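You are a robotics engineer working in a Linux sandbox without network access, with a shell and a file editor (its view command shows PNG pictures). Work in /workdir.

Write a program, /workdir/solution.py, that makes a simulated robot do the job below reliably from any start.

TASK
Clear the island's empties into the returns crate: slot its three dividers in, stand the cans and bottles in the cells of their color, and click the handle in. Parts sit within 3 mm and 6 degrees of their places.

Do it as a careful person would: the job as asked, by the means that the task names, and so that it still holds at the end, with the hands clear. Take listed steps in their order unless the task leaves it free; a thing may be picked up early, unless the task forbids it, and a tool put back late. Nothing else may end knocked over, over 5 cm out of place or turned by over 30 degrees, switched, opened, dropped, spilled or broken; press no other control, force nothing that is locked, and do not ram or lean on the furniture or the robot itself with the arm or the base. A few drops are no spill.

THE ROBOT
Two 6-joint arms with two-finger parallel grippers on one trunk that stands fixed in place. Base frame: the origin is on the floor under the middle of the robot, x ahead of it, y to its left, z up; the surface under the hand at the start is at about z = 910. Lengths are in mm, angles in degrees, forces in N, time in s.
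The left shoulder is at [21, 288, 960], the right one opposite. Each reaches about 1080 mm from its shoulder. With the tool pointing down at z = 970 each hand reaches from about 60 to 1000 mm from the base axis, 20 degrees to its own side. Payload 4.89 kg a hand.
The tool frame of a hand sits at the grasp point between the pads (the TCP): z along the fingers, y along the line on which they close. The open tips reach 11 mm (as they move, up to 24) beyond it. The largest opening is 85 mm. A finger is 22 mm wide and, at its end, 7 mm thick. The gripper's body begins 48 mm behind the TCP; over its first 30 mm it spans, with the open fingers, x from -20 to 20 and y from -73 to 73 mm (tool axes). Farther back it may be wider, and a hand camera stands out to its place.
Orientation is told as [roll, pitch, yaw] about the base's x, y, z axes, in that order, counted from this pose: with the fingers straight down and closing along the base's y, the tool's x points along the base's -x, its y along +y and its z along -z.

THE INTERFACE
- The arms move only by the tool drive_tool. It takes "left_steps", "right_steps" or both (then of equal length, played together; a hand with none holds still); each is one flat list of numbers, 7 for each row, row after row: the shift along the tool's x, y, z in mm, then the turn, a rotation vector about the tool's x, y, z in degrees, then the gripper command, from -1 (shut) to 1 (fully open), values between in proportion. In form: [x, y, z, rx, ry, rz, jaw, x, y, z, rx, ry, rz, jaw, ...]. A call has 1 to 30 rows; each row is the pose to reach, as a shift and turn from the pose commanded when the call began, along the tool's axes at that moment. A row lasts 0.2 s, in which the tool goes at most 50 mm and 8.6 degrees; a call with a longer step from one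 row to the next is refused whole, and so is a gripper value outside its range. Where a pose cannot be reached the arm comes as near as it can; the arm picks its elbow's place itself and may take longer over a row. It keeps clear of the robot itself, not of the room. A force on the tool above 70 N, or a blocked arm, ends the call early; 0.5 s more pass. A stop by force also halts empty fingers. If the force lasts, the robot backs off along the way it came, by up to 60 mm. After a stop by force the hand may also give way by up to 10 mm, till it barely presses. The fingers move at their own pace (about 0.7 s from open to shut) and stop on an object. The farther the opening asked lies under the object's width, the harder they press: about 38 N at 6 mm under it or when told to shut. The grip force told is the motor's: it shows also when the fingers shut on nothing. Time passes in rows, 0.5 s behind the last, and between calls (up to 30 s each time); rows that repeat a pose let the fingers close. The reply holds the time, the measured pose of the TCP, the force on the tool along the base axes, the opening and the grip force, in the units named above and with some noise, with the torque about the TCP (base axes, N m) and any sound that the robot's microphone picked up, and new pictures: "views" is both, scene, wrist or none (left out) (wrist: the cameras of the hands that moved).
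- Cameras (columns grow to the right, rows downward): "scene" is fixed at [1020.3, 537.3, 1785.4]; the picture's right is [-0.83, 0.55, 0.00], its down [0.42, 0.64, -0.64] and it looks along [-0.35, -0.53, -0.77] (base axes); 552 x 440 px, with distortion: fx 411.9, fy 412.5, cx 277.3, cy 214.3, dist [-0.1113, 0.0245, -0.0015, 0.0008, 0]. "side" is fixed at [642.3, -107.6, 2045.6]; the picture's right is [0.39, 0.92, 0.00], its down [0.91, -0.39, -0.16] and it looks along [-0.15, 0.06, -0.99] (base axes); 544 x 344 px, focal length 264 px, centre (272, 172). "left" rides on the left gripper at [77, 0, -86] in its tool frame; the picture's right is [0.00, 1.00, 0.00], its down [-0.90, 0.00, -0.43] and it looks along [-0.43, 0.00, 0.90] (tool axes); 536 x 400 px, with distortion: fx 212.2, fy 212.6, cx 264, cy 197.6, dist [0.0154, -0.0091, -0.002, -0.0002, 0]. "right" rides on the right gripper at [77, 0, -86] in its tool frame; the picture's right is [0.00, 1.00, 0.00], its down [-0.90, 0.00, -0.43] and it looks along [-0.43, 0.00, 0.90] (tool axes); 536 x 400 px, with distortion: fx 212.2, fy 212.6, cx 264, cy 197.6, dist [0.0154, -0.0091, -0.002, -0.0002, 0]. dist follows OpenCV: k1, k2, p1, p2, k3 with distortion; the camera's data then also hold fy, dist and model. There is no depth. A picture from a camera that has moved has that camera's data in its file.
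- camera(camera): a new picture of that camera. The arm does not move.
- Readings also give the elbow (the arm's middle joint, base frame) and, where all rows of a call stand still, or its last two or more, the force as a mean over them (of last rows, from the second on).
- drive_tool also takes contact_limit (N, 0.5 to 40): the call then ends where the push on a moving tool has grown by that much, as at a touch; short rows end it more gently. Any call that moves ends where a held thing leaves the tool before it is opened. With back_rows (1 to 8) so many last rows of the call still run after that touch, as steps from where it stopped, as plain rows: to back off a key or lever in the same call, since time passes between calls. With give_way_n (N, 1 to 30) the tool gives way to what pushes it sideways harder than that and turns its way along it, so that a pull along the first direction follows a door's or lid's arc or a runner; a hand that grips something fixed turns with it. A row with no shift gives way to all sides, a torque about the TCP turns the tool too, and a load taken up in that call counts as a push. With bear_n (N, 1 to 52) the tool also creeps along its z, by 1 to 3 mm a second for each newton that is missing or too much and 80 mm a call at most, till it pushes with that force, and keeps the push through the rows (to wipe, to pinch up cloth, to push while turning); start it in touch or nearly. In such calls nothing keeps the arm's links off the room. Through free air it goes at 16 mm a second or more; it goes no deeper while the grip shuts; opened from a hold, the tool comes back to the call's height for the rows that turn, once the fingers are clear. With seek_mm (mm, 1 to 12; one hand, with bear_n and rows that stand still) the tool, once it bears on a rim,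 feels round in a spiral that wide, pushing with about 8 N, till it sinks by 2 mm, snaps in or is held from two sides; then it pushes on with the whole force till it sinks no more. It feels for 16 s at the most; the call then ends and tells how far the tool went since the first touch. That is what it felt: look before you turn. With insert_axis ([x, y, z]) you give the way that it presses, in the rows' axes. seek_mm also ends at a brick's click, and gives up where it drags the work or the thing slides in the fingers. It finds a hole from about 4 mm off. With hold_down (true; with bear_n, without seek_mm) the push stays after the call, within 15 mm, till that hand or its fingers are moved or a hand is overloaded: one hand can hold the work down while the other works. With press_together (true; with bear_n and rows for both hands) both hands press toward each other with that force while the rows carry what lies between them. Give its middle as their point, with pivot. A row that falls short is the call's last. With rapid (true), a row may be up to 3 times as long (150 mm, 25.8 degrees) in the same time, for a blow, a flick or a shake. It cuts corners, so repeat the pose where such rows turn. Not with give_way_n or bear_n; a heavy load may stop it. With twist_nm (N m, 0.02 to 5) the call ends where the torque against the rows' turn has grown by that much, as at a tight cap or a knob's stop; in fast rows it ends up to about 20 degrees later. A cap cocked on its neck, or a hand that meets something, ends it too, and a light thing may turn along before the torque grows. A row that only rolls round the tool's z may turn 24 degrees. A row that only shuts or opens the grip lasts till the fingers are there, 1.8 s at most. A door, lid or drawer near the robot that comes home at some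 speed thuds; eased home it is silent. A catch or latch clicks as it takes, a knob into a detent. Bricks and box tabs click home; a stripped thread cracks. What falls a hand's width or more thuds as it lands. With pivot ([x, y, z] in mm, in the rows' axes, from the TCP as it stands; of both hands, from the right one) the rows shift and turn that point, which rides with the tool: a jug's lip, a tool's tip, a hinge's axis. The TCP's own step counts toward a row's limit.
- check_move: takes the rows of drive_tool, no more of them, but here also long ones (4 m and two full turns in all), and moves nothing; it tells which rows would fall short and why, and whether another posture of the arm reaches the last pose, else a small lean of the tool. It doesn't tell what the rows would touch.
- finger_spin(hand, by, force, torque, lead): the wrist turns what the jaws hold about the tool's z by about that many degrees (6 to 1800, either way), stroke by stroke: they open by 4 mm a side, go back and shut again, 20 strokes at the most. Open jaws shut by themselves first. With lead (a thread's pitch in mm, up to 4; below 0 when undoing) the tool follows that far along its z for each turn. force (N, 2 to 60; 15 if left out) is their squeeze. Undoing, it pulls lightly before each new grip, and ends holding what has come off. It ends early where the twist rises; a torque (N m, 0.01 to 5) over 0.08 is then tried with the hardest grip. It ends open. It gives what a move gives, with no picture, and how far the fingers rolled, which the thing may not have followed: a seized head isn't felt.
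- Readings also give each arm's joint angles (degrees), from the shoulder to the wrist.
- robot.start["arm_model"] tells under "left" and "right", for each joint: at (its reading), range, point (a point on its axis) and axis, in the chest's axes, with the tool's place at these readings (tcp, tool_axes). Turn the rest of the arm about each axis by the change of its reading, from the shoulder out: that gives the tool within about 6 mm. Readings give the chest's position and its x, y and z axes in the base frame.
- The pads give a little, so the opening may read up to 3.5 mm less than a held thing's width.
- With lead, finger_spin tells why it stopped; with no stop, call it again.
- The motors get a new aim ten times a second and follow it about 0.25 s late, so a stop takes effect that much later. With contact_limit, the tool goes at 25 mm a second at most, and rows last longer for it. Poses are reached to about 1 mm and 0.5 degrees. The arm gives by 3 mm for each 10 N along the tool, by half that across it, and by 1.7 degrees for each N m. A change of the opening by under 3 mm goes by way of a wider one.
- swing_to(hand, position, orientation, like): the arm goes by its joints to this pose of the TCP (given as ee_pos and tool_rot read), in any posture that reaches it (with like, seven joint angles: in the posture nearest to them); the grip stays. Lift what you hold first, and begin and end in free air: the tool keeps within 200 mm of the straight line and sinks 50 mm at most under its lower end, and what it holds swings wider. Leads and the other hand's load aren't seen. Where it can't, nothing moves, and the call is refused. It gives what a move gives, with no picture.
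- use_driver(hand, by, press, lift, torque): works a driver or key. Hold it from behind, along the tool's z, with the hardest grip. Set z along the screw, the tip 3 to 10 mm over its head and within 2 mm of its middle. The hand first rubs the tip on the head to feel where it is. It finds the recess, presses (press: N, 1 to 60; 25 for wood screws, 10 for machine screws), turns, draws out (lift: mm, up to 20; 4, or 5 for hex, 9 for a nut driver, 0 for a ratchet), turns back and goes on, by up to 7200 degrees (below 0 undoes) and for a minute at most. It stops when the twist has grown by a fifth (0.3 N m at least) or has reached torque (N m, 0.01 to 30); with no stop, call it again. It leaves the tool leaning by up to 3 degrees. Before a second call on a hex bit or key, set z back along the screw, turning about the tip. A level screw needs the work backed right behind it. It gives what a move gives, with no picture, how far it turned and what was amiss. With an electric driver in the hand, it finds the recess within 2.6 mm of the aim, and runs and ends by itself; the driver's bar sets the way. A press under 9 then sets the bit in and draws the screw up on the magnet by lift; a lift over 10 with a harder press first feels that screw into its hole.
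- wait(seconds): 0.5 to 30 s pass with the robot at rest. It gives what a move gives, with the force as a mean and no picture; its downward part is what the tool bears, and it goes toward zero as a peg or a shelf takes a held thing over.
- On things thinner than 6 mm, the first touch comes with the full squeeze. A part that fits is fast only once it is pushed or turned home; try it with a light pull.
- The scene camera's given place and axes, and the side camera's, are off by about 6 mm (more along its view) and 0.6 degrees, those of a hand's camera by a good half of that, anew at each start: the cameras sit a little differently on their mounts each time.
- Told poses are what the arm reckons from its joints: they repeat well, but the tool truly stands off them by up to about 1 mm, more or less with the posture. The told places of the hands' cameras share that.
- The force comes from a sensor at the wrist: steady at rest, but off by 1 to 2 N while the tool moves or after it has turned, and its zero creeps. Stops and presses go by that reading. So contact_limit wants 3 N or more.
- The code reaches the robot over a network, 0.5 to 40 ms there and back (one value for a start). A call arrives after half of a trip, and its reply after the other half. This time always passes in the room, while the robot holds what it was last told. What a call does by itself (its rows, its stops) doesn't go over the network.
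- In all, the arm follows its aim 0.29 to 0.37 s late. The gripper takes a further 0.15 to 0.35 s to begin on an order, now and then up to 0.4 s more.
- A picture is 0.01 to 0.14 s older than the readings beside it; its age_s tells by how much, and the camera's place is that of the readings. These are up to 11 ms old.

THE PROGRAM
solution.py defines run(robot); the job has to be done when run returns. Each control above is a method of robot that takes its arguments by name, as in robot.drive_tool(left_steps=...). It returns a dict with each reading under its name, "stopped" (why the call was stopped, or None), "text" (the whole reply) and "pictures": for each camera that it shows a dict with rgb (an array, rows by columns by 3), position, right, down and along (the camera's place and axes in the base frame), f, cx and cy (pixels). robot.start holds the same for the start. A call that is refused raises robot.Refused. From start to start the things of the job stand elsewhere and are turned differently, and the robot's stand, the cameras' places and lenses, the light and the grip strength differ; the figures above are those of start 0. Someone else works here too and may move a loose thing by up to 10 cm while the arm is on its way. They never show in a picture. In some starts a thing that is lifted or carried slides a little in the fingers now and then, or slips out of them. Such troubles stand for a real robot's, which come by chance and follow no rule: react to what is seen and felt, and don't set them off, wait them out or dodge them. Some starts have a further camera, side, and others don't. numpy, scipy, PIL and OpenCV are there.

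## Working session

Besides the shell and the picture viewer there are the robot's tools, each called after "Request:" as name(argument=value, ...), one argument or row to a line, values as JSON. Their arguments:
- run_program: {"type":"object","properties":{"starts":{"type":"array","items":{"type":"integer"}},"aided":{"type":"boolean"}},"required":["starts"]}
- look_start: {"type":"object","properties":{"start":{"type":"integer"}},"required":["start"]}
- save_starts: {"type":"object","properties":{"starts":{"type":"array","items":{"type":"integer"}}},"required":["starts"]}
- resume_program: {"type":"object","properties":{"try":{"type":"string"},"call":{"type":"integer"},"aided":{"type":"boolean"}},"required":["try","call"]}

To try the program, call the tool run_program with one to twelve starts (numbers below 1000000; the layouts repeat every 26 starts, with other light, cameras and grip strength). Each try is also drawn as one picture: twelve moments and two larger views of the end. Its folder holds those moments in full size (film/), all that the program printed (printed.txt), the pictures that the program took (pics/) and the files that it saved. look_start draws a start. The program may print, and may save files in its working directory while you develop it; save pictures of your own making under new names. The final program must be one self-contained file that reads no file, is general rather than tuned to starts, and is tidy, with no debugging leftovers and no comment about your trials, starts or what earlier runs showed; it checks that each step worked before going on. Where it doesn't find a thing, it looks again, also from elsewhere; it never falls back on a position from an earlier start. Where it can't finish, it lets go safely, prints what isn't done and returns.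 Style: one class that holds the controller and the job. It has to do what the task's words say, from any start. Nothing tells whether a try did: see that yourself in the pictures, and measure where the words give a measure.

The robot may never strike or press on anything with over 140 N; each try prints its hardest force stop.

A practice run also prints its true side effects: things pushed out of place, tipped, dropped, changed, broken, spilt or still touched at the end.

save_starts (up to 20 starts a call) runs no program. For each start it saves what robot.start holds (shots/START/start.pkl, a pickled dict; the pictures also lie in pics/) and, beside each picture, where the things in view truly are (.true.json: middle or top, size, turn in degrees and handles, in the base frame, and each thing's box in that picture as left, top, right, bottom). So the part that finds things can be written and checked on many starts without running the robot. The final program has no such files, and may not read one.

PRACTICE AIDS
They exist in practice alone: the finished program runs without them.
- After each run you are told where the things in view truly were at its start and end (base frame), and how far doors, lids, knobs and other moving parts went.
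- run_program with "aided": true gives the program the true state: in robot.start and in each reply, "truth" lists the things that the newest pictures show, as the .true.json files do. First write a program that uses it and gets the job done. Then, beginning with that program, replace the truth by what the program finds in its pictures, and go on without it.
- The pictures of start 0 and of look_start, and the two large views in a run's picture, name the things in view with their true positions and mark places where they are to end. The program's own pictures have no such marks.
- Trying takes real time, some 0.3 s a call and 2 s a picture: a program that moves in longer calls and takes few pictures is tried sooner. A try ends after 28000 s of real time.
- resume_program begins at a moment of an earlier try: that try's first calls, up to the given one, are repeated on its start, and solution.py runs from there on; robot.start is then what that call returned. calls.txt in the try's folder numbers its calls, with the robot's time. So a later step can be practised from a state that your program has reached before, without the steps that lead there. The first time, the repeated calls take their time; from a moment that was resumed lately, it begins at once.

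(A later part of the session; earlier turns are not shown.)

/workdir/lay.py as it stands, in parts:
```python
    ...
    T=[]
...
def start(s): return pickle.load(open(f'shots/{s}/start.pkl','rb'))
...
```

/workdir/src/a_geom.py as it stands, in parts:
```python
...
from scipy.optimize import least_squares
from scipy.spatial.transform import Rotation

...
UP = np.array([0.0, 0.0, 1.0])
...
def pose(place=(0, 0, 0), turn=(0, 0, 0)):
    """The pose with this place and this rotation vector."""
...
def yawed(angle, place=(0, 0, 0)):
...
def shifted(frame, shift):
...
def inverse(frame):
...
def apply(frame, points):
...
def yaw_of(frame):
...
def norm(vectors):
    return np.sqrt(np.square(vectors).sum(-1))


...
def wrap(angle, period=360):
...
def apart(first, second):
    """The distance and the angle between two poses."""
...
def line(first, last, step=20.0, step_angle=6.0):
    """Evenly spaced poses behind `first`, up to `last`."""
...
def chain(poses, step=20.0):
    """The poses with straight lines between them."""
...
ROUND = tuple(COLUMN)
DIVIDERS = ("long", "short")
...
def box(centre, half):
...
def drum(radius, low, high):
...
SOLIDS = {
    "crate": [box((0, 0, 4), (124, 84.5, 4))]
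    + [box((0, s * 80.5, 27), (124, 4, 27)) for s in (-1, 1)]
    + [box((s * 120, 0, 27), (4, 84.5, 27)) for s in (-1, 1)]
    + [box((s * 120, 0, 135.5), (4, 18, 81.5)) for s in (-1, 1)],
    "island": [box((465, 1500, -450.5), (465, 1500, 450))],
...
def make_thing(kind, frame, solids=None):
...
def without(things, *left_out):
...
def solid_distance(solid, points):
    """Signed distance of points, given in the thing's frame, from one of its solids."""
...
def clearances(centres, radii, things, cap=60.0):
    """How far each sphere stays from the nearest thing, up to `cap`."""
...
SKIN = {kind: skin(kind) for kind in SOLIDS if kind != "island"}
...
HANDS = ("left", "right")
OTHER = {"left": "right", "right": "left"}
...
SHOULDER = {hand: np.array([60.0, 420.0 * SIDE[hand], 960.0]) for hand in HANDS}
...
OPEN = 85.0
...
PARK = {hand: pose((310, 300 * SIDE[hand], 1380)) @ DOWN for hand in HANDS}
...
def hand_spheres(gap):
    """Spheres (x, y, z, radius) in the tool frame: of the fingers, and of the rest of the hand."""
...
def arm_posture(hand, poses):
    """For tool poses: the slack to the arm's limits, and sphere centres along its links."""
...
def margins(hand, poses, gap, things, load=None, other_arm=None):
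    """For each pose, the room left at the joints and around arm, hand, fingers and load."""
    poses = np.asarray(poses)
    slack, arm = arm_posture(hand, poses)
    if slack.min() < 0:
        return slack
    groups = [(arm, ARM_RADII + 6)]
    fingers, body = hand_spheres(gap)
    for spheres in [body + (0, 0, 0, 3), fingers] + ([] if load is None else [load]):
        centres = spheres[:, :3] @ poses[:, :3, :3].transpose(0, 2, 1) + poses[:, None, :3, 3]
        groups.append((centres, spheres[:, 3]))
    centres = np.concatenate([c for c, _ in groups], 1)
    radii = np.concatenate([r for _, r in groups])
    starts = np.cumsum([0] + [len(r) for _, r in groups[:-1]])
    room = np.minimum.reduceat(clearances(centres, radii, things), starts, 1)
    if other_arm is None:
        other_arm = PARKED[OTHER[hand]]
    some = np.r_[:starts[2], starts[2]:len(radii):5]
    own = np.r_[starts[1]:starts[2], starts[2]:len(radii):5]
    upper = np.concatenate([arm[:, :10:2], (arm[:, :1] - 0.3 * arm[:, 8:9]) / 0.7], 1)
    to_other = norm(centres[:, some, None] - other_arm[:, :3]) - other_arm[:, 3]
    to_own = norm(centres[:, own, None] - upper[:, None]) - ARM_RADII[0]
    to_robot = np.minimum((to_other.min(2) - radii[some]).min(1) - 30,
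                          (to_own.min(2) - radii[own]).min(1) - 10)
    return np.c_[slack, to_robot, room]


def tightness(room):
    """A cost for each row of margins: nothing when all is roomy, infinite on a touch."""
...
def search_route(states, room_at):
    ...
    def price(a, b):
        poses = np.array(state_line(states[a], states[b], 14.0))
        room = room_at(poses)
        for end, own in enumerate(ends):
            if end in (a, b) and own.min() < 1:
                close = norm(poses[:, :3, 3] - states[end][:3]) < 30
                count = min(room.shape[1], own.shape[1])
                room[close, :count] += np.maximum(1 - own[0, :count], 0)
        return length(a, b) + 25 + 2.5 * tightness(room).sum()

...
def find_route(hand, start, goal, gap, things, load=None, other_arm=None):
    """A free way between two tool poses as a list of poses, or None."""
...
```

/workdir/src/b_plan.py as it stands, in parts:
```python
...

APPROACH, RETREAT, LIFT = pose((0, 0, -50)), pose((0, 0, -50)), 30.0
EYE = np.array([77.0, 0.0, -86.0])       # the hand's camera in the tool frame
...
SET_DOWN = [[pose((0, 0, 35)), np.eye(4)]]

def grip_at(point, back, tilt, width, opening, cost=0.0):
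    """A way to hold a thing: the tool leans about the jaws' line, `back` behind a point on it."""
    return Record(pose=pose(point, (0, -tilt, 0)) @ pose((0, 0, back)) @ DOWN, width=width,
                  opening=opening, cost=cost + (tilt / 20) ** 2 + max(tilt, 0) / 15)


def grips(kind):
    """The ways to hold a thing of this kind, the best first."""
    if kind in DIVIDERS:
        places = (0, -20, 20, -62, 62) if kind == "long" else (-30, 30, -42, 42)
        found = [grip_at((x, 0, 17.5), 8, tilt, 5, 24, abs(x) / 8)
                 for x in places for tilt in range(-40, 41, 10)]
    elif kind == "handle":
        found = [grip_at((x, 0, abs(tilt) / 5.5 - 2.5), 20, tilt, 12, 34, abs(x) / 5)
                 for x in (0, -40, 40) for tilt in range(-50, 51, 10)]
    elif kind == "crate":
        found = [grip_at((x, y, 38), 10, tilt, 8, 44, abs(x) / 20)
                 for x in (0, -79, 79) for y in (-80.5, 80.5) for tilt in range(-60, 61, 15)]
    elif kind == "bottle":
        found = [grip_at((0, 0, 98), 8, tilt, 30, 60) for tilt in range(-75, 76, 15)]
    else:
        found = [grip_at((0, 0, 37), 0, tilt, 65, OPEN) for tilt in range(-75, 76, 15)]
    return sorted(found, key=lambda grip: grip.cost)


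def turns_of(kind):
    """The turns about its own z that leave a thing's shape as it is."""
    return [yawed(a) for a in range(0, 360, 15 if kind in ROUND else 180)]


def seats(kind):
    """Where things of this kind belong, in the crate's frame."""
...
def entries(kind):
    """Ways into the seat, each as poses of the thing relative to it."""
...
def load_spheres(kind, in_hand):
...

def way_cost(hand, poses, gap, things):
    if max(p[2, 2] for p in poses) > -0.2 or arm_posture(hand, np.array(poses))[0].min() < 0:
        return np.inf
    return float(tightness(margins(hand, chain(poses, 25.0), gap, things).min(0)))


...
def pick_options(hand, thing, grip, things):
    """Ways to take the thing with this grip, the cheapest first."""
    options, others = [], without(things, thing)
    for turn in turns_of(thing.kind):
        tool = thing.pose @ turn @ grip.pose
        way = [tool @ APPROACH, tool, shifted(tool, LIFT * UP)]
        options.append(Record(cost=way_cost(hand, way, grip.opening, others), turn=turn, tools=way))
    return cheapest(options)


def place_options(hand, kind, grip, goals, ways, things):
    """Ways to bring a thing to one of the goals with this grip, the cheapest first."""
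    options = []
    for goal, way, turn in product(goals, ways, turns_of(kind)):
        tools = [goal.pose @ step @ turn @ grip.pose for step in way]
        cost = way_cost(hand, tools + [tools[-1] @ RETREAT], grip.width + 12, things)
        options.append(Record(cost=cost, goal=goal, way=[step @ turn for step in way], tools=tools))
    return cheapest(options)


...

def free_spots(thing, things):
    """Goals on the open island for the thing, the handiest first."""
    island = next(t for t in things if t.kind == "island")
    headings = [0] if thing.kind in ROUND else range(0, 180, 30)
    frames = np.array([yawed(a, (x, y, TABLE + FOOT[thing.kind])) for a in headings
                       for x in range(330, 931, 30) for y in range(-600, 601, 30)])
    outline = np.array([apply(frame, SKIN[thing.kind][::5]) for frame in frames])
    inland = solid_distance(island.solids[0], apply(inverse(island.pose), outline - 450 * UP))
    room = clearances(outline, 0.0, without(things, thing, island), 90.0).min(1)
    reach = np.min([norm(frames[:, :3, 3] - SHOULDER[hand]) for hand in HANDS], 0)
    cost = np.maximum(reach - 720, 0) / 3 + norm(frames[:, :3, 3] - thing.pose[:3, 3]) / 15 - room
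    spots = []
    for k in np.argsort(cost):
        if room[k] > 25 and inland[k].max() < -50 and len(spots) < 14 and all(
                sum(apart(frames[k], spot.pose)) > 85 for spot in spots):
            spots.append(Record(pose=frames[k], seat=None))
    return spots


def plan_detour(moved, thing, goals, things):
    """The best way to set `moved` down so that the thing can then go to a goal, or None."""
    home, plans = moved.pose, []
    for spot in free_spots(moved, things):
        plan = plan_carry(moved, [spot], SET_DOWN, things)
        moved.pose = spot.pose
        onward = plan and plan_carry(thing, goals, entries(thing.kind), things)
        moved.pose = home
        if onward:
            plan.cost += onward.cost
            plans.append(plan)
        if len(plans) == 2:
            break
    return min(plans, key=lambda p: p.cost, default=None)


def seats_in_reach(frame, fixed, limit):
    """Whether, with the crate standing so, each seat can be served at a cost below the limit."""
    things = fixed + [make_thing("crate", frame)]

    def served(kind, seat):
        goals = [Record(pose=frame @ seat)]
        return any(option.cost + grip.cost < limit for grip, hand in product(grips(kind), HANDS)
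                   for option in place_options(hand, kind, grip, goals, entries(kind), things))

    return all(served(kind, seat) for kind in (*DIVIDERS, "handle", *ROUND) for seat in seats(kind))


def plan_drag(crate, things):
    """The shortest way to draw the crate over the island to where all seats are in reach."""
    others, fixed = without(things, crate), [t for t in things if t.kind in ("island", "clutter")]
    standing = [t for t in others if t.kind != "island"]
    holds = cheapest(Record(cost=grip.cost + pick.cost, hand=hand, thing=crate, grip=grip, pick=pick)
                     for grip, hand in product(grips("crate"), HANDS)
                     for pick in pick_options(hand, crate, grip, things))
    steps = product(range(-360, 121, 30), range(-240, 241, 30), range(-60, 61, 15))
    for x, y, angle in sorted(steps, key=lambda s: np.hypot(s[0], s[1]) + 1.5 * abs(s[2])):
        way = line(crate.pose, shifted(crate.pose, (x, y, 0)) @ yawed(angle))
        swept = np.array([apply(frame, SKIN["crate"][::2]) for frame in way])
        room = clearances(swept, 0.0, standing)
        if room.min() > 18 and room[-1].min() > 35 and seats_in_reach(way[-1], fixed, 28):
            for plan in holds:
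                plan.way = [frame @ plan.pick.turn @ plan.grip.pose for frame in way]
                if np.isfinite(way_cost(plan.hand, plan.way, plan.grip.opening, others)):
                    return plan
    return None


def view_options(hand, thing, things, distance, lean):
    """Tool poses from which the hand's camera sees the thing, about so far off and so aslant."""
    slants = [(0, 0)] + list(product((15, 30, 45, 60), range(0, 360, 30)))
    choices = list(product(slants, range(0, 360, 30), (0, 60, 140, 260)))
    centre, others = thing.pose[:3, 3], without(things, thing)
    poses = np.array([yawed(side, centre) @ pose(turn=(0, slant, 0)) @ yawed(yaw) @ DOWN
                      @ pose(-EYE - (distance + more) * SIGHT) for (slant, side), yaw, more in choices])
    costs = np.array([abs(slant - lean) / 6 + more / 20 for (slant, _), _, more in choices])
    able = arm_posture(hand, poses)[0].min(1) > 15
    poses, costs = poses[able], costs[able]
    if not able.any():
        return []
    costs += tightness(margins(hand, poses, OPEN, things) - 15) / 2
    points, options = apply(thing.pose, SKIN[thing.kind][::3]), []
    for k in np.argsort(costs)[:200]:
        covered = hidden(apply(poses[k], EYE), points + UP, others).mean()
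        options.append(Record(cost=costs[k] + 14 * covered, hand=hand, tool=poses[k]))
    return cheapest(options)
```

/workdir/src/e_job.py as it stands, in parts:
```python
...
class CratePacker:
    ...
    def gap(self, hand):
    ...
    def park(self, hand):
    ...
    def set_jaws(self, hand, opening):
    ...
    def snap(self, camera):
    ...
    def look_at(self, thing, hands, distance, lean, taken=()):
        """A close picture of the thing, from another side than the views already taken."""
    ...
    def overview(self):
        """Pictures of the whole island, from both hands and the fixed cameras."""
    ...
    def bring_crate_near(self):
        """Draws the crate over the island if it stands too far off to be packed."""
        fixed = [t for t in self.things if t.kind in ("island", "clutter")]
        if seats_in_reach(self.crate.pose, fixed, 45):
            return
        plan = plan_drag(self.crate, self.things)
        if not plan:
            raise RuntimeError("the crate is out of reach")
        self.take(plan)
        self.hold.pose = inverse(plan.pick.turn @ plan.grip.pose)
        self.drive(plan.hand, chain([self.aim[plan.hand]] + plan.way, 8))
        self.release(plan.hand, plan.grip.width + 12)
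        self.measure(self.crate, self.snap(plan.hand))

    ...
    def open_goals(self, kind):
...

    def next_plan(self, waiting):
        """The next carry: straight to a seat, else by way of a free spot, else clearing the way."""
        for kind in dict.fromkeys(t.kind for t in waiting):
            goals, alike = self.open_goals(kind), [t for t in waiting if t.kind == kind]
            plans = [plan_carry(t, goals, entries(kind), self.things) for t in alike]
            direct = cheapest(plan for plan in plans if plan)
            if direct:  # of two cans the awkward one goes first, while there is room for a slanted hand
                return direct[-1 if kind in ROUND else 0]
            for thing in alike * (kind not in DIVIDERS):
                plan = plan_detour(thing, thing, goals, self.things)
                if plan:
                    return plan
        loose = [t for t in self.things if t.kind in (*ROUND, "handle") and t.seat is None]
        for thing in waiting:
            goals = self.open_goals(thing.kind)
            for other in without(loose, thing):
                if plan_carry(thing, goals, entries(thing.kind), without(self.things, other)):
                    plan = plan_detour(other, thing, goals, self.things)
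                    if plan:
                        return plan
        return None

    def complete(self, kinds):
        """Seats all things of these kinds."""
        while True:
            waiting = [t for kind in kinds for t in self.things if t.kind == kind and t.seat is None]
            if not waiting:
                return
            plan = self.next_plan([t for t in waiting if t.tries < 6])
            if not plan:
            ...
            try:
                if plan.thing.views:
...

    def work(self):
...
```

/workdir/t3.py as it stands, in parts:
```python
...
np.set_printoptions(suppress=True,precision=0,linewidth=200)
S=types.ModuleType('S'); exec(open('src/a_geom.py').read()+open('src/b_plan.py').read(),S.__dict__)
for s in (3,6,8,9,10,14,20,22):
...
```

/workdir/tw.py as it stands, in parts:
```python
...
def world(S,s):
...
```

```bash
cd /workdir && python - <<'EOF'
s=open('src/b_plan.py').read()
a=s.index('def way_cost('); b=s.index('def free_spots')
s=s[:a]+'''def way_costs(hand, ways, gap, things):
    """A cost for each way, a row of tool poses: the tighter the higher, infinite if it can't be."""
    ways = np.array(ways)
    slack = arm_posture(hand, ways.reshape(-1, 4, 4))[0].reshape(len(ways), -1)
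    able = (slack.min(1) >= 0) & (ways[:, :, 2, 2].max(1) < -0.2)
    costs = np.full(len(ways), np.inf)
    if able.any():
        room = margins(hand, ways[able].reshape(-1, 4, 4), gap, things)
        costs[able] = tightness(room.reshape(able.sum(), ways.shape[1], -1).min(1))
    return costs


def cheapest(options):
    return sorted((o for o in options if o and np.isfinite(o.cost)), key=lambda o: o.cost)


def pick_options(hand, thing, grip, things):
    """Ways to take the thing with this grip, the cheapest first."""
    turns = turns_of(thing.kind)
    ways = [[tool @ APPROACH, tool @ HALF_BACK, tool, shifted(tool, LIFT * UP)]
            for tool in thing.pose @ turns @ grip.pose]
    costs = way_costs(hand, ways, grip.opening, without(things, thing))
    return cheapest(Record(cost=c, turn=t, tools=w) for c, t, w in zip(costs, turns, ways))


def place_options(hand, kind, grip, goal, ways, things):
    """Ways to bring a thing to the goal with this grip, the cheapest first."""
    options, turns = [], turns_of(kind)
    for way in ways:
        tools = goal.pose @ np.array(chain(way, 27.0)) @ turns[:, None] @ grip.pose
        tools = np.concatenate([tools, tools[:, -1:] @ [HALF_BACK, APPROACH]], 1)
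        costs = way_costs(hand, tools, grip.width + 12, things)
        options += [Record(cost=c, goal=goal, way=way @ t, tools=w)
                    for c, t, w in zip(costs, turns, tools)]
    return cheapest(options)


def plan_carry(thing, goal, things):
    """The best way for one hand to carry the thing to the goal, or None."""
    plans, others = [], without(things, thing)
    ways = SET_DOWN if goal.seat is None else entries(thing.kind)
    for grip, hand in product(grips(thing.kind), HANDS):
        if len(plans) > 1 and grip.cost > min(plan.cost for plan in plans):
            break
        picks = pick_options(hand, thing, grip, things)
        places = picks and place_options(hand, thing.kind, grip, goal, ways, others)
        plans += [Record(cost=grip.cost + pick.cost + place.cost, hand=hand, thing=thing, grip=grip,
                         pick=pick, place=place) for pick in picks[:1] for place in places[:1]]
    for plan in cheapest(plans)[:4]:
        hand, grip, load = plan.hand, plan.grip, load_spheres(thing.kind, inverse(plan.grip.pose))
        if (find_route(hand, plan.pick.tools[0], PARK[hand], grip.opening, things) and
                find_route(hand, plan.pick.tools[-1], plan.place.tools[0], grip.width, others, load)):
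            return plan
    return None


'''+s[b:]
def rep(a,b):
    global s
    assert s.count(a)==1,(s.count(a),a)
    s=s.replace(a,b)
rep("APPROACH, RETREAT, LIFT = pose((0, 0, -50)), pose((0, 0, -50)), 30.0","APPROACH, HALF_BACK, LIFT = pose((0, 0, -50)), pose((0, 0, -25)), 30.0")
rep("return [yawed(a) for a in range(0, 360, 15 if kind in ROUND else 180)]","return np.array([yawed(a) for a in range(0, 360, 15 if kind in ROUND else 180)])")
rep('def plan_detour(moved, thing, goals, things):','def plan_detour(moved, thing, goal, things):')
rep('can then go to a goal','can then go to the goal')
rep("plan_carry(moved, [spot], SET_DOWN, things)","plan_carry(moved, spot, things)")
rep("plan_carry(thing, goals, entries(thing.kind), things)","plan_carry(thing, goal, things)")
rep("plan.cost += onward.cost","plan.cost = max(plan.cost, onward.cost) + 10")
rep("goals = [Record(pose=frame @ seat)]","goal = Record(pose=frame @ seat)")
rep("grip, goals, entries(kind)","grip, goal, entries(kind)")
rep("np.isfinite(way_cost(plan.hand, plan.way, plan.grip.opening, others))","np.isfinite(way_costs(plan.hand, [plan.way], plan.grip.opening, others)[0])")
open('src/b_plan.py','w').write(s)
s=open('src/e_job.py').read()
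rep("@ RETREAT","@ APPROACH")
a=s.index('    def next_plan'); b=s.index('    def complete')
s=s[:a]+'''    def plan_for(self, alike):
        """The best carry toward the most awkward open seat: straight, or by way of a free spot."""
        choices = [(cheapest(plan_carry(thing, goal, self.things) for thing in alike), goal)
                   for goal in self.open_goals(alike[0].kind)]
        plans, goal = max(choices, key=lambda choice: choice[0][0].cost if choice[0] else np.inf)
        if alike[0].kind not in DIVIDERS and not (plans and plans[0].cost < 36):
            plans = cheapest(plans + [plan_detour(t, t, goal, self.things) for t in alike])
        return plans[0] if plans else None

    def next_plan(self, waiting):
        """The next carry for the waiting things; if there is none, one that clears the way."""
        for kind in dict.fromkeys(t.kind for t in waiting):
            plan = self.plan_for([t for t in waiting if t.kind == kind])
            if plan:
                return plan
        loose = [t for t in self.things if t.kind in (*ROUND, "handle") and t.seat is None]
        for thing in waiting:
            for goal, other in product(self.open_goals(thing.kind), without(loose, thing)):
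                plan = (plan_carry(thing, goal, without(self.things, other))
                        and plan_detour(other, thing, goal, self.things))
                if plan:
                    return plan
        return None

'''+s[b:]
open('src/e_job.py','w').write(s)
s=open('src/a_geom.py').read()
rep("states[end][:3]) < 30","states[end][:3]) < 60")
rep('''    to_other = norm(centres[:, some, None] - other_arm[:, :3]) - other_arm[:, 3]
''','''    to_other = cdist(centres[:, some].reshape(-1, 3), other_arm[:, :3]) - other_arm[:, 3]
    to_other = to_other.reshape(len(poses), len(some), -1)
''')
rep("from scipy.spatial.transform","from scipy.spatial.distance import cdist\nfrom scipy.spatial.transform")
rep("return np.sqrt(np.square(vectors).sum(-1))",'return np.sqrt(np.einsum("...i,...i", vectors, vectors))')
open('src/a_geom.py','w').write(s)
EOF
export OMP_NUM_THREADS=1 OPENBLAS_NUM_THREADS=1; (timeout 570 python fake.py "[19,8,10,14,16,18,20,22,24]" > o0.txt 2>&1 & timeout 570 python fake.py "[9,15,17,21,23,25,12,6,3,11]" > o1.txt 2>&1; wait); cat o0.txt o1.txt
```

```text
19 FAIL the crate is out of reach sim 22s cpu 104s
8 lon:r-10(12) sho:r-10(17) sho:r-10(9) gre:l-15(3) gre:l+0(2) red:l+15(8) red:l+15(15) bot:l-15(2) bot:l-30(4) FAIL found no way to seat the handle sim 334s cpu 35s
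10 lon:l-10(11) sho:l+0(17) sho:l-10(10) gre:l+0(2) gre:l-45(22) red:l+15(6) red:r-30(22)->[ 540. -300.] red:l+15(12) bot:l+0(1) bot:l+0(1) han:l+10(16) sim 396s cpu 33s
14 lon:l-10(12) sho:l+0(19) sho:l-10(13) gre:l+0(2) gre:l+0(2) red:l+15(5) red:r+60(58)->[450.  60.] red:l+15(12) bot:l-15(2) bot:l-30(4) han:r-50(16) sim 423s cpu 50s
16 lon:r-10(12) sho:r-10(18) sho:r+0(10) gre:l+0(3) gre:l-15(4) red:l+15(6) red:l+15(12) bot:l-15(2) bot:l+0(1) FAIL found no way to seat the handle sim 344s cpu 41s
18 lon:r-10(11) sho:r+0(17) sho:r+0(10) gre:l+0(2) gre:r+0(2) red:l+15(6) red:l+15(12) bot:l-15(2) bot:l+0(1) han:r-20(12) sim 376s cpu 46s
20 lon:r-10(13) sho:r-10(17) sho:r+0(10) gre:l+0(2) gre:l+0(2) red:l+15(13) red:r+30(30) bot:l-15(2) bot:l-15(2) han:r-40(14) sim 391s cpu 55s
22 lon:r-10(16) sho:r-30(44) sho:r-10(11) gre:l-15(3) gre:r-15(12) red:l+15(13) bot:r-45(6) red:r-45(38)->[ 750. -450.] red:r+0(28) bot:l-30(4) han:r-30(15) sim 432s cpu 36s
24 lon:r-10(12) sho:r-10(18) sho:r+0(10) gre:l+0(2) gre:l-15(5) red:l+15(5) red:l-45(22)->[780. 390.] red:l+15(12) bot:l+0(1) bot:l-15(2) han:r-30(14) sim 453s cpu 54s
9 lon:r-10(13) sho:l+10(22) sho:r-10(9) gre:l-15(5) gre:l-15(6) red:l-30(27) red:l+15(12) bot:l-30(8) bot:l-15(3) han:r-30(13) sim 408s cpu 38s
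15 lon:l-10(11) sho:l+10(18) sho:r-10(9) gre:l+0(3) red:l-30(26) bot:l+0(1) gre:l-60(33) red:l+15(12) bot:l-15(2) han:r-50(18) sim 422s cpu 52s
17 lon:r-10(12) sho:l+0(17) sho:r+0(12) gre:l+0(2) gre:l-15(3) red:l+15(5) red:r+15(12) bot:l+0(1) bot:l+0(1) han:r-20(14) sim 393s cpu 49s
21 lon:l-10(12) sho:l-10(17) sho:r-10(9) gre:l+0(2) gre:l-15(3) red:l+15(5) red:l+30(32) bot:l+0(1) bot:l-15(2) han:r-20(13) sim 389s cpu 37s
23 lon:r-10(13) sho:r-10(19) sho:r-10(10) gre:l+0(2) gre:l-15(3) red:l+15(5) red:r-30(22)->[390.  30.] red:l+15(12) bot:l+0(1) bot:l-30(4) han:l-20(12) sim 424s cpu 55s
25 lon:r-10(11) sho:r+0(17) sho:r+0(12) gre:l+0(2) gre:r+0(2) red:l+15(6) red:r+15(14) bot:l-15(2) bot:l-15(2) han:r-20(13) sim 377s cpu 45s
12 lon:r-10(12) sho:r-10(19) sho:r-10(10) gre:l+0(2) gre:l+0(5) red:l+15(5) red:l+15(17) bot:l+0(1) bot:l+0(1) han:r-30(14) sim 383s cpu 43s
6 lon:l-10(12) sho:r-10(18) sho:r-10(9) gre:l+0(3) gre:l+0(3) red:l+15(6) red:l+30(35) bot:l-15(2) bot:l-15(2) han:r-40(14) sim 380s cpu 33s
3 lon:l-10(13) sho:l-10(23) sho:r-10(12) gre:l+0(2) gre:l-15(4) red:l+15(5) red:l-30(29)->[780. 420.] red:l+15(19) bot:l-15(2) bot:l+0(1) han:r-40(16) sim 411s cpu 59s
11 lon:r-10(11) sho:r+0(16) sho:r+0(10) gre:l-15(3) gre:l-15(3) red:l+15(7) red:r+15(14) bot:l-15(2) bot:r-15(2) han:r-40(14) sim 384s cpu 38s
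```

```bash
cd /workdir && python - <<'EOF'
s=open('src/b_plan.py').read()
def rep(a,b):
    global s
    assert s.count(a)==1,(s.count(a),a)
    s=s.replace(a,b)
rep('''def grip_at(point, back, tilt, width, opening, cost=0.0):
    """A way to hold a thing: the tool leans about the jaws' line, `back` behind a point on it."""''','''def grip_at(point, back, tilt, width, opening, cost=0.0, cant=0):
    """A way to hold a thing: the tool tilts about the jaws' line, `back` behind a point on it.

    A grip that also cants sideways reaches farther, but only serves to move the thing nearer.
    """''')
rep("opening=opening, cost=cost + (tilt","opening=opening, cant=cant, cost=cost + (tilt")
rep('''                 for x in (0, -40, 40) for tilt in range(-50, 51, 10)]
''','''                 for x in (0, -40, 40) for tilt in range(-50, 51, 10)]
        found += [grip_at((x, 0, abs(tilt) / 5.5 - 2.5), 20 + abs(cant) / 2.6, tilt, 14, 32,
                          8 + abs(x) / 30 + abs(cant) / 3, cant) for x in (0, -105, 105)
                  for tilt in range(-40, 41, 20) for cant in (-24, -14, -4, 4, 14, 24)]
''')
rep('''    turns = turns_of(thing.kind)
    ways =''','''    turns = turns_of(thing.kind) @ pose(turn=(grip.cant, 0, 0))
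    ways =''')
rep('''            break
        picks''','''            break
        if grip.cant and goal.seat is not None:
            continue
        picks''')
open('src/b_plan.py','w').write(s)
EOF
cat > t3.py <<'EOF'
import types,time,sys
from tw import *
np.set_printoptions(suppress=True,precision=0,linewidth=200)
S=types.ModuleType('S'); exec(open('src/a_geom.py').read()+open('src/b_plan.py').read(),S.__dict__)
W=world(S,19); C=W[0]; fixed=[t for t in W if t.kind in('island','clutter')]
o=sorted([(g.cost+p.cost,h,g.pose[:3,3],round(np.degrees(np.arcsin(g.pose[0,2])))) for g in S.grips('crate') for h in S.HANDS for p in S.pick_options(h,C,g,W)],key=lambda a:a[0]); print(o[:4])
for x,y,a in((900,200,137),(900,190,100),(870,190,90),(860,180,137),(830,190,160),(830,190,90),(800,200,137),(880,260,120)):
    F=S.yawed(a,(x,y,910)); th=fixed+[S.make_thing('crate',F)]
    print(x,y,a,[(k,round(min([o.cost+g.cost for g in S.grips(k) if not g.cant for h in S.HANDS for o in S.place_options(h,k,g,S.Record(pose=F@s),S.entries(k),th)]+[999]))) for k in(*S.DIVIDERS,'handle',*S.ROUND) for s in S.seats(k)], S.clearances(S.apply(F,S.SKIN['crate']),0.,[t for t in W[1:] if t.kind!='island']).min())
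EOF
export OMP_NUM_THREADS=1 OPENBLAS_NUM_THREADS=1; (timeout 570 python fake.py "[8,16]" > o0.txt 2>&1 & timeout 570 python t3.py > o1.txt 2>&1; wait); cat o0.txt o1.txt
```

```text
8 lon:r-10(12) sho:r-10(17) sho:r-10(9) gre:l-15(3) gre:l+0(2) red:l+15(8) red:l+15(15) bot:l-15(2) bot:l-30(4) han:r-40(49)->[ 630. -270.] han:l-20(13) sim 414s cpu 43s
16 lon:r-10(12) sho:r-10(18) sho:r+0(10) gre:l+0(3) gre:l-15(4) red:l+15(6) red:l+15(12) bot:l-15(2) bot:l+0(1) han:r+0(43)->[ 780. -390.] han:r-20(14) sim 407s cpu 44s
[(np.float64(6.852719647329382), 'left', array([ 5., 80., 47.]), -30), (np.float64(7.203438828943274), 'left', array([82., 80., 48.]), -15), (np.float64(8.203438828943273), 'left', array([-82., -80.,  48.]), 15), (np.float64(8.437864049324125), 'left', array([84., 80., 47.]), -30)]
900 200 137 [('long', 6), ('short', 16), ('short', 7), ('handle', 2), ('red', 16), ('red', 9), ('green', 6), ('green', 2), ('bottle', 5), ('bottle', 3)] 21.745018976531902
900 190 100 [('long', 9), ('short', 7), ('short', 8), ('handle', 8), ('red', 27), ('red', 5), ('green', 4), ('green', 1), ('bottle', 7), ('bottle', 4)] 30.90485312869781
870 190 90 [('long', 4), ('short', 8), ('short', 8), ('handle', 11), ('red', 17), ('red', 3), ('green', 4), ('green', 1), ('bottle', 6), ('bottle', 3)] 11.982951242498494
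860 180 137 [('long', 4), ('short', 12), ('short', 7), ('handle', 1), ('red', 12), ('red', 9), ('green', 2), ('green', 1), ('bottle', 2), ('bottle', 2)] 6.293246547252323
830 190 160 [('long', 6), ('short', 12), ('short', 6), ('handle', 2), ('red', 6), ('red', 6), ('green', 1), ('green', 1), ('bottle', 2), ('bottle', 2)] -31.867897444504816
830 190 90 [('long', 3), ('short', 8), ('short', 8), ('handle', 5), ('red', 11), ('red', 3), ('green', 1), ('green', 0), ('bottle', 5), ('bottle', 2)] -24.617588469883298
800 200 137 [('long', 3), ('short', 9), ('short', 7), ('handle', 0), ('red', 6), ('red', 4), ('green', 1), ('green', 0), ('bottle', 2), ('bottle', 1)] -22.18460242520838
880 260 120 [('long', 3), ('short', 7), ('short', 6), ('handle', 2), ('red', 15), ('red', 4), ('green', 2), ('green', 1), ('bottle', 5), ('bottle', 3)] -1.691467354834952
```

```bash
cd /workdir && cat > t3.py <<'EOF'
import types,time,sys
from tw import *
from itertools import product
np.set_printoptions(suppress=True,precision=0,linewidth=200)
S=types.ModuleType('S'); exec(open('src/a_geom.py').read()+open('src/b_plan.py').read(),S.__dict__)
W=world(S,19); crate=W[0]; fixed=[t for t in W if t.kind in('island','clutter')]
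standing=[t for t in W[1:] if t.kind!='island']; n=0
steps = product(range(-360, 121, 30), range(-240, 241, 30), range(-60, 61, 15))
for x, y, angle in sorted(steps, key=lambda s: np.hypot(s[0], s[1]) + 1.5 * abs(s[2])):
    way = S.line(crate.pose, S.shifted(crate.pose, (x, y, 0)) @ S.yawed(angle))
    swept = np.array([S.apply(frame, S.SKIN["crate"][::2]) for frame in way])
    room = S.clearances(swept, 0.0, standing)
    if room.min()>18 and x<=-120 and n<25:
        F=way[-1]; th=fixed+[S.make_thing('crate',F)]; n+=1
        print(x,y,angle,round(room[-1].min()),[round(min([o.cost+g.cost for g in S.grips(k) if not g.cant for h in S.HANDS for o in S.place_options(h,k,g,S.Record(pose=F@s),S.entries(k),th)]+[999])) for k in(*S.DIVIDERS,'handle',*S.ROUND) for s in S.seats(k)])
EOF
python t3.py
```

```text
-120 0 0 27 [11, 14, 7, 4, 999, 9, 8, 3, 6, 6]
-120 -30 0 35 [13, 16, 7, 4, 45, 10, 9, 3, 6, 6]
-120 30 0 33 [10, 12, 6, 4, 60, 8, 7, 3, 6, 5]
-120 -60 0 53 [17, 21, 7, 4, 34, 11, 9, 3, 6, 6]
-120 60 0 35 [9, 11, 6, 3, 32, 7, 6, 2, 5, 5]
-120 0 -15 46 [12, 8, 6, 5, 32, 5, 6, 2, 5, 6]
-120 0 15 38 [12, 999, 9, 3, 13, 14, 9, 3, 7, 5]
-120 -30 -15 38 [13, 9, 6, 5, 34, 6, 7, 2, 6, 7]
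-120 -30 15 53 [14, 999, 11, 3, 13, 16, 9, 4, 7, 5]
-120 30 -15 38 [11, 8, 6, 5, 31, 5, 5, 2, 5, 6]
-120 30 15 27 [11, 999, 8, 2, 13, 13, 8, 3, 7, 4]
-120 -90 0 45 [23, 999, 8, 4, 30, 11, 10, 3, 6, 6]
-120 -60 -15 42 [17, 10, 6, 5, 36, 6, 8, 2, 6, 7]
-120 -60 15 60 [21, 999, 14, 3, 13, 19, 9, 5, 7, 5]
-120 60 -15 18 [10, 8, 6, 5, 31, 5, 4, 2, 6, 6]
-120 60 15 29 [10, 33, 8, 2, 13, 12, 8, 3, 7, 4]
-150 -60 0 31 [10, 17, 7, 2, 20, 9, 7, 2, 6, 4]
-120 0 -30 50 [22, 7, 8, 10, 30, 5, 5, 2, 9, 5]
-120 0 30 51 [16, 999, 27, 5, 10, 35, 6, 6, 5, 4]
-120 -30 -30 60 [26, 7, 7, 10, 31, 5, 6, 2, 10, 6]
-120 -30 30 58 [27, 999, 59, 6, 10, 54, 6, 7, 6, 5]
-120 30 -30 36 [20, 7, 8, 11, 30, 5, 5, 2, 9, 5]
-120 30 30 45 [13, 999, 16, 5, 10, 30, 6, 6, 5, 4]
-120 -120 0 24 [35, 18, 10, 4, 29, 12, 13, 3, 6, 6]
-150 0 -15 20 [5, 8, 6, 3, 24, 5, 4, 1, 5, 5]
```

```bash
cd /workdir && python - <<'EOF'
s=open('src/b_plan.py').read()
a=s.index('def seats_in_reach'); b=s.index('def view_options')
s=s[:a]+'''def packing_cost(frame, things):
    """The cost of serving the most awkward seat, with the crate standing so."""
    things = [t for t in things if t.kind in ("island", "clutter")] + [make_thing("crate", frame)]
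    worst = 0.0
    for kind in (*ROUND, *DIVIDERS, "handle"):
        for seat in seats(kind):
            best, goal = np.inf, Record(pose=frame @ seat)
            for grip, hand in product(grips(kind), HANDS):
                if max(worst, grip.cost) < best and not grip.cant:
                    options = place_options(hand, kind, grip, goal, entries(kind), things)
                    best = min([best] + [grip.cost + option.cost for option in options])
            worst = max(worst, best)
    return worst


def plan_drag(crate, things):
    """The best way to draw the crate over the island to where all seats are in reach, or None."""
    others, ways = without(things, crate), []
    for x, y, angle in product(range(-300, 1, 20), range(-160, 161, 40), range(-45, 46, 15)):
        frames = np.array(line(crate.pose, shifted(crate.pose, (x, y, 0)) @ yawed(angle)))
        swept = np.array([apply(frame, SKIN["crate"][::3]) for frame in frames])
        room = clearances(swept, 0.0, [t for t in others if t.kind != "island"]).min()
        if room > 20:
            reach = min(norm(frames[-1, :3, 3] - SHOULDER[hand]) for hand in HANDS)
            ways.append(Record(frames=frames, cost=200 / room + abs(reach - 740) / 6))
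    ways = cheapest(ways)[:24]
    for way in ways:
        way.cost += packing_cost(way.frames[-1], things)
    holds = [Record(hand=hand, thing=crate, grip=grip, pick=pick)
             for grip, hand in product(grips("crate"), HANDS)
             for pick in pick_options(hand, crate, grip, things)]
    for way in cheapest(ways):
        for plan in holds:
            plan.way = list(way.frames @ plan.pick.turn @ plan.grip.pose)
            plan.cost = (plan.grip.cost + plan.pick.cost
                         + way_costs(plan.hand, [plan.way], plan.grip.opening, others)[0])
        if cheapest(holds):
            return cheapest(holds)[0]
    return None


'''+s[b:]
open('src/b_plan.py','w').write(s)
s=open('src/e_job.py').read()
s=s.replace('''        fixed = [t for t in self.things if t.kind in ("island", "clutter")]
        if seats_in_reach(self.crate.pose, fixed, 45):''','''        if packing_cost(self.crate.pose, self.things) < 32:''')
open('src/e_job.py','w').write(s)
EOF
cat > exp4.py <<'EOF'

import pickle,time
np.set_printoptions(suppress=True,precision=1,linewidth=200)
KIND={'returns crate':'crate','long divider':'long','short divider':'short','handle bar':'handle','empty water bottle':'bottle','soda can':'can','slotted block':'block'}
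class X(CratePacker):
    pics=[]; tag='survey'; cur=None; seen=[]
    def drive(s,h,poses,**k):
        st=super().drive(h,poses,**k); r=s.readings
        if st or r.get('heard') or 'leant' in r['text'] or 'out of reach' in r['text']:
            print(f"   t{r['t']} {h[0]} {s.tag} EVENT",st,r.get('heard'),'LEANT'*('leant' in r['text']),'REACH'*('out of reach' in r['text']),'err',s.tool(h)[:3,3]-poses[-1][:3,3],'at',s.tool(h)[:3,3],'F',r[h+'_ft_force'],'gap',r[h+'_finger_gap'],r[h+'_finger_force'])
        return st
    def view_of(s,c,r):
        p=dict(r['pictures'][c]); p.update(cam=c,truth=r['truth'],tag=s.tag,now={k:v for k,v in s.readings.items() if k not in('pictures','truth','text')},
            cur=s.cur and [i for i,t in enumerate(s.things) if t is s.cur][0],hold=s.hold and s.hold.pose,world=[(t.kind,t.pose,t.seat) for t in s.things])
        s.pics.append(p); return Record(camera=c,tool=s.tool(c) if c in HANDS else None,truth=r['truth'])
    def discover(s,views):
        T=max((v.truth for v in views),key=len); T=T+[t for v in views for t in v.truth if t['name'] not in[x['name'] for x in T]][:1]
        s.things=W=[]; n=0
        for t in T:
            k=KIND.get(t['name']); c=np.array(t['centre'])
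            if k=='can': k='red' if n<2 else 'green'; n+=1
            if k in('crate','block'): c[2]=910
            if k: W.append(make_thing(k,yawed(t['yaw'],c)))
            if t['name']=='apple': W+=[make_thing('island',pose(c-(291,595,34))),make_thing('clutter',pose(c),[drum(39,-34,34)]),make_thing('clutter',pose(c+(180,805,40)),[box((0,0,0),(400,300,80))])]
            if t['name']=='chip bag': W.append(make_thing('clutter',yawed(-14,c),[box((0,0,0),(85,110,40))]))
        s.crate=W[0]; print([t.kind for t in W]); s.tag='drag'; s.cur=s.crate
    def true(s,th,v,say):
        C=[t for t in v.truth if KIND.get(t['name'])==('can' if th.kind in('red','green') else th.kind)]
        C=[t for t in C if th.kind=='crate' or not any(norm(o.pose[:3,3]-t['centre'])<9 for o in without(s.things,th))]
        if not C: print('  ',say,'not seen'); return None
        t=min(C,key=lambda t:norm(t['centre']-th.pose[:3,3])); c=np.array(t['centre'])
        if th.kind=='crate': c[2]=910
        new=yawed(t['yaw'] if th.kind not in ROUND else yaw_of(th.pose),c)
        if th.kind!='crate' and abs(wrap(yaw_of(new)-yaw_of(th.pose)))>90: new=new@yawed(180)
        d=inverse(th.pose)@new; s.tilt=t['tilt']; bad=norm(d[:3,3])>2.6 or t['tilt']>2
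        if bad or th.kind!='crate': print('  ',say,th.kind,'off',d[:3,3],'%.1f'%yaw_of(d),'tilt',t['tilt'],'!!!!'*bool(bad),t if t['tilt']>10 else '')
        return new
    def measure(s,th,v):
        new=s.true(th,v,s.tag)
        if new is None: return False
        ok=apart(new,th.pose)[0]<10; th.pose=new; th.views.append(v); return ok
    def inspect(s,t,hands): s.tag='inspect'; s.cur=t; s.measure(t,s.look_at(t,hands,250,25))
    def calibrate(s,h):
        V=[]; s.tag='cal'
        for k in range(3): V.append(s.look_at(s.crate,[h],330,0,V))
        s.set_jaws(h,0.0); s.tag='fingers'; s.snap(h); s.set_jaws(h,OPEN)
    def take(s,p):
        print(p.thing.kind,p.hand,'tilt',round(np.degrees(np.arcsin(p.grip.pose[0,2]))),'x %.0f'%p.grip.pose[0,3],'cost %.0f'%p.cost,'t',s.readings['t'],'cpu %.0f'%time.process_time()); s.tag='near'; s.cur=p.thing; super().take(p); s.tag='hover'
    def close_on(s,h,k,w):
        ok=super().close_on(h,k,w); s.tag='shut'; print('   grip',s.gap(h),s.readings[h+'_finger_force'],ok); return ok
    def check_hold(s,v):
        h=s.hold.hand; new=s.true(s.hold.thing,v,'hover gap %s %s'%(s.gap(h),s.readings[h+'_finger_force']))
        if new is None or apart(new,s.hold.thing.pose)[0]>25: raise RuntimeError('lost')
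        d=inverse(s.tool(h))@new
        if norm(d[:3,3]-s.hold.pose[:3,3])>2: s.hold.pose=s.hold.pose.copy(); s.hold.pose[:3,3]=d[:3,3]
    def check_crate(s,v):
        new=s.true(s.crate,v,'crate')
        if new is not None: s.crate.pose=new
    def click_in(s,h,tool):
        print('   before click',s.tool(h)[2,3]-tool[2,3],s.readings[h+'_ft_force']); super().click_in(h,tool)
        for dz in(0,1,2): s.drive(h,[shifted(tool,dz*UP)]*3); print('   pull',dz,'%.1f'%(s.tool(h)[2,3]-tool[2,3]),s.readings[h+'_ft_force'])
        s.drive(h,[tool]*2)
    def check_placed(s,t,h,g):
        s.tag='done'; t.pose=g.pose if g.seat is None else s.crate.pose@seats(t.kind)[g.seat]; v=s.snap(h); s.measure(t,v); s.check_crate(v); t.seat=g.seat
    def check_stage(s,k):
        if k!=('long',):
            s.tag='stage'; s.cur=s.crate; s.look_at(s.crate,HANDS,400,15)
            if k==('handle',):
                for h in HANDS: s.park(h)
            for c in s.mounts:
                if c not in HANDS: s.snap(c)
    def recover(s,t,h):
        s.tag='lost'; t.views=[]; s.readings=s.robot.wait(seconds=2); print('   wait',s.readings.get('heard'),s.gap(h),s.readings[h+'_finger_force'])
        V=[s.snap(c) for c in s.mounts if c!=OTHER[h]]
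        new=s.true(t,max(V,key=lambda v:len(v.truth)),'recover')
        if s.hold and new is not None and apart(new,t.pose)[0]<20: raise RuntimeError('still held')
        s.hold=None
        if new is not None: t.pose=new
        if new is None or s.tilt>20:
            t.seat=s.open_goals(t.kind)[0].seat
            if new is not None: s.tag='lying'; s.look_at(t,HANDS,280,0); s.overview()
def run(robot):
    x=X(robot)
    try:
        for c in robot.start['pictures']: x.view_of(c,robot.start)
        x.work()
    except Exception as e:
        import traceback; print('EXC',traceback.format_exc())
    finally: pickle.dump(x.pics,open('pics.pkl','wb')); print('END t',x.readings['t'],'\n'*3000)
EOF
cat src/a_geom.py src/b_plan.py src/e_job.py exp4.py > solution.py
export OMP_NUM_THREADS=1 OPENBLAS_NUM_THREADS=1; (timeout 570 python fake.py "[19,22]" -v > o0.txt 2>&1 & timeout 570 python fake.py "[0,13]" -v > o1.txt 2>&1; wait); cat o0.txt o1.txt
```

```text
19 cra:l-15(14)->[-162.  -72.] FAIL the left hand has no free way sim 23s cpu 5s
left [array([ 769.,   84., 1153.,    0.,   -7.,  -13.]), array([ 763.,  149., 1135.,  120.,    7.,   13.]), array([ 763.,   80., 1153., -120.,    7.,  -13.])]
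right [array([ 749.,  -15., 1144.,  -60.,   15.,    0.]), array([ 716.,   18., 1144.,  150.,  -15.,   -0.]), array([ 763.,   40., 1154.,   30.,    0.,  -15.])]
22 lon:r-10(16) sho:r-30(44) sho:r-10(11) gre:l-15(3) gre:r-15(12) red:l+15(13) bot:r-45(6) red:r-45(38)->[ 750. -450.] red:r+0(28) bot:l-30(4) han:r-30(15) sim 432s cpu 34s
left [array([ 731.,  106., 1152.,    0.,    0.,    0.]), array([ 670.,  141., 1152.,  120.,    0.,    0.]), array([ 670.,   71., 1152., -120.,    0.,    0.])]
right [array([ 662.,   86., 1153.,  -30.,    7.,  -13.]), array([ 658.,   92., 1153.,   90.,   -8.,  -13.]), array([ 588.,  106., 1133.,  180.,    0.,   15.])]
0 lon:r-10(13) sho:r+0(17) sho:r+10(10) gre:l+0(2) gre:l+0(2) red:l+15(5) red:l-60(26)->[780. 390.] red:l+15(12) bot:l-15(2) bot:l-15(2) han:r-30(14) sim 402s cpu 39s
left [array([ 671.,  236., 1152.,    0.,    0.,    0.]), array([ 610.,  271., 1152.,  120.,    0.,    0.]), array([ 610.,  201., 1152., -120.,    0.,    0.])]
right [array([ 596.,  169., 1144.,  -60.,   15.,    0.]), array([ 536.,  205., 1135.,  180.,   -8.,   13.]), array([ 598.,  222., 1153.,   90.,   -7.,  -13.])]
13 lon:l-10(13) sho:r-10(17) sho:l-10(9) gre:l+0(2) gre:l-30(7) red:l+15(5) red:l+15(13) bot:l+0(1) bot:l+0(1) han:r-40(14) sim 385s cpu 32s
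```

```bash
cd /workdir && python - <<'EOF'
s=open('src/b_plan.py').read()
def rep(a,b):
    global s
    assert s.count(a)==1,(s.count(a),a)
    s=s.replace(a,b)
rep('''    holds = [Record(hand=hand, thing=crate, grip=grip, pick=pick)
             for grip, hand in product(grips("crate"), HANDS)
             for pick in pick_options(hand, crate, grip, things)]
    for way in cheapest(ways):
''','''    before = others + [make_thing("crate", crate.pose)]
    holds = [Record(hand=hand, thing=crate, grip=grip, pick=pick)
             for grip, hand in product(grips("crate"), HANDS)
             for pick in pick_options(hand, crate, grip, before)]
    for way in cheapest(ways):
        after = others + [make_thing("crate", way.frames[-1])]
''')
rep("[plan.way], plan.grip.opening, others)","[plan.way], plan.grip.opening, after)")
open('src/b_plan.py','w').write(s)
EOF
cat > t3.py <<'EOF'
import types,time,sys
from tw import *
np.set_printoptions(suppress=True,precision=0,linewidth=200)
S=types.ModuleType('S'); exec(open('src/a_geom.py').read()+open('src/b_plan.py').read(),S.__dict__)
for k in ('long','short','handle','red','bottle'):
    out=[]
    for g in S.grips(k):
        f,b=S.hand_spheres(g.width); f=f[f[:,2]<-25]
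        d=[min((S.solid_distance(s,S.apply(g.pose,x[:,:3]))-x[:,3]).min() for s in S.SOLIDS[k]) for x in (f,b)]
        if d[0]<1.5 or d[1]<5: out.append((round(g.pose[0,3]),round(np.degrees(np.arcsin(g.pose[0,2]))),round(d[0]),round(d[1])))
    print(k,sorted(set(out)))
EOF
python t3.py; python fake.py "[19]"
```

```text
long [(-5, 40, 17, 3), (15, 40, 17, -4), (57, 40, 17, -4)]
short [(37, 40, 17, 1)]
handle [(-15, 50, 29, -5), (25, 50, 29, -7)]
red []
bottle []
19 FAIL the crate is out of reach sim 22s cpu 4s
```

```bash
cd /workdir && python - <<'EOF'
s=open('src/b_plan.py').read()
def rep(a,b):
    global s
    assert s.count(a)==1,(s.count(a),a)
    s=s.replace(a,b)
rep('''[plan.way], plan.grip.opening, after)[0])''','''[plan.way], plan.grip.opening, others)[0]
                         + way_costs(plan.hand, [plan.way[-1:]], plan.grip.opening, after)[0])''')
rep("for x in places for tilt in range(-40, 41, 10)","for x in places for tilt in range(-40, 31, 10)")
rep("range(-50, 51, 10)","range(-50, 41, 10)")
open('src/b_plan.py','w').write(s)
EOF
python fake.py "[19]"; cat src/a_geom.py src/b_plan.py src/e_job.py exp4.py > solution.py
```

```text
Still running in the background as job /tmp/bash_jobs.1000/f5a4b6ec528a (pid 2308).
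```

```bash
cd /workdir && kill -- -$(cat /tmp/bash_jobs.1000/f5a4b6ec528a/pid); sed -i 's/        super().take(p)/        if "-v" in sys.argv: print(s.log[-1],round(time.process_time()),flush=True)\n        super().take(p)/' fake.py; export OMP_NUM_THREADS=1 OPENBLAS_NUM_THREADS=1; timeout -s INT 100 python fake.py "[19]" -v 2>&1 | tail -40 | grep -v '^    '
```

```text
cra:l-30(29)->[-180.  -19.] 5
left [array([ 818.,  219., 1144.,   90.,  -15.,   -0.]), array([ 814.,  212., 1144., -150.,   15.,    0.]), array([ 861.,  190., 1154.,  -30.,    0.,  -15.])]
right [array([ 774.,  157., 1130.,   90.,  -26.,  -15.]), array([ 861.,  -18., 1056., -120.,  -23.,   39.]), array([ 809.,   96., 1130.,  -30.,   26.,  -15.])]
lon:l-20(56) 11
bot:l-15(45)->[450. -30.] 23
red:l+0(45)->[420. 540.] 32
red:l+0(45)->[420. 540.] 40
red:l+0(45)->[420. 540.] 47
red:l+0(45)->[420. 540.] 55
red:l+0(45)->[420. 540.] 62
red:l+0(45)->[420. 540.] 69
red:l+0(45)->[420. 540.] 77
red:l+0(45)->[420. 540.] 85
red:l+0(45)->[420. 540.] 93
Traceback (most recent call last):
  File "/workdir/fake.py", line 37, in <module>
  File "<string>", line 915, in work
  File "<string>", line 896, in complete
  File "<string>", line 884, in next_plan
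  File "<string>", line 540, in plan_carry
  File "<string>", line 407, in find_route
  File "<string>", line 401, in room_at
  File "<string>", line 277, in margins
  File "<string>", line 255, in arm_posture
KeyboardInterrupt
```

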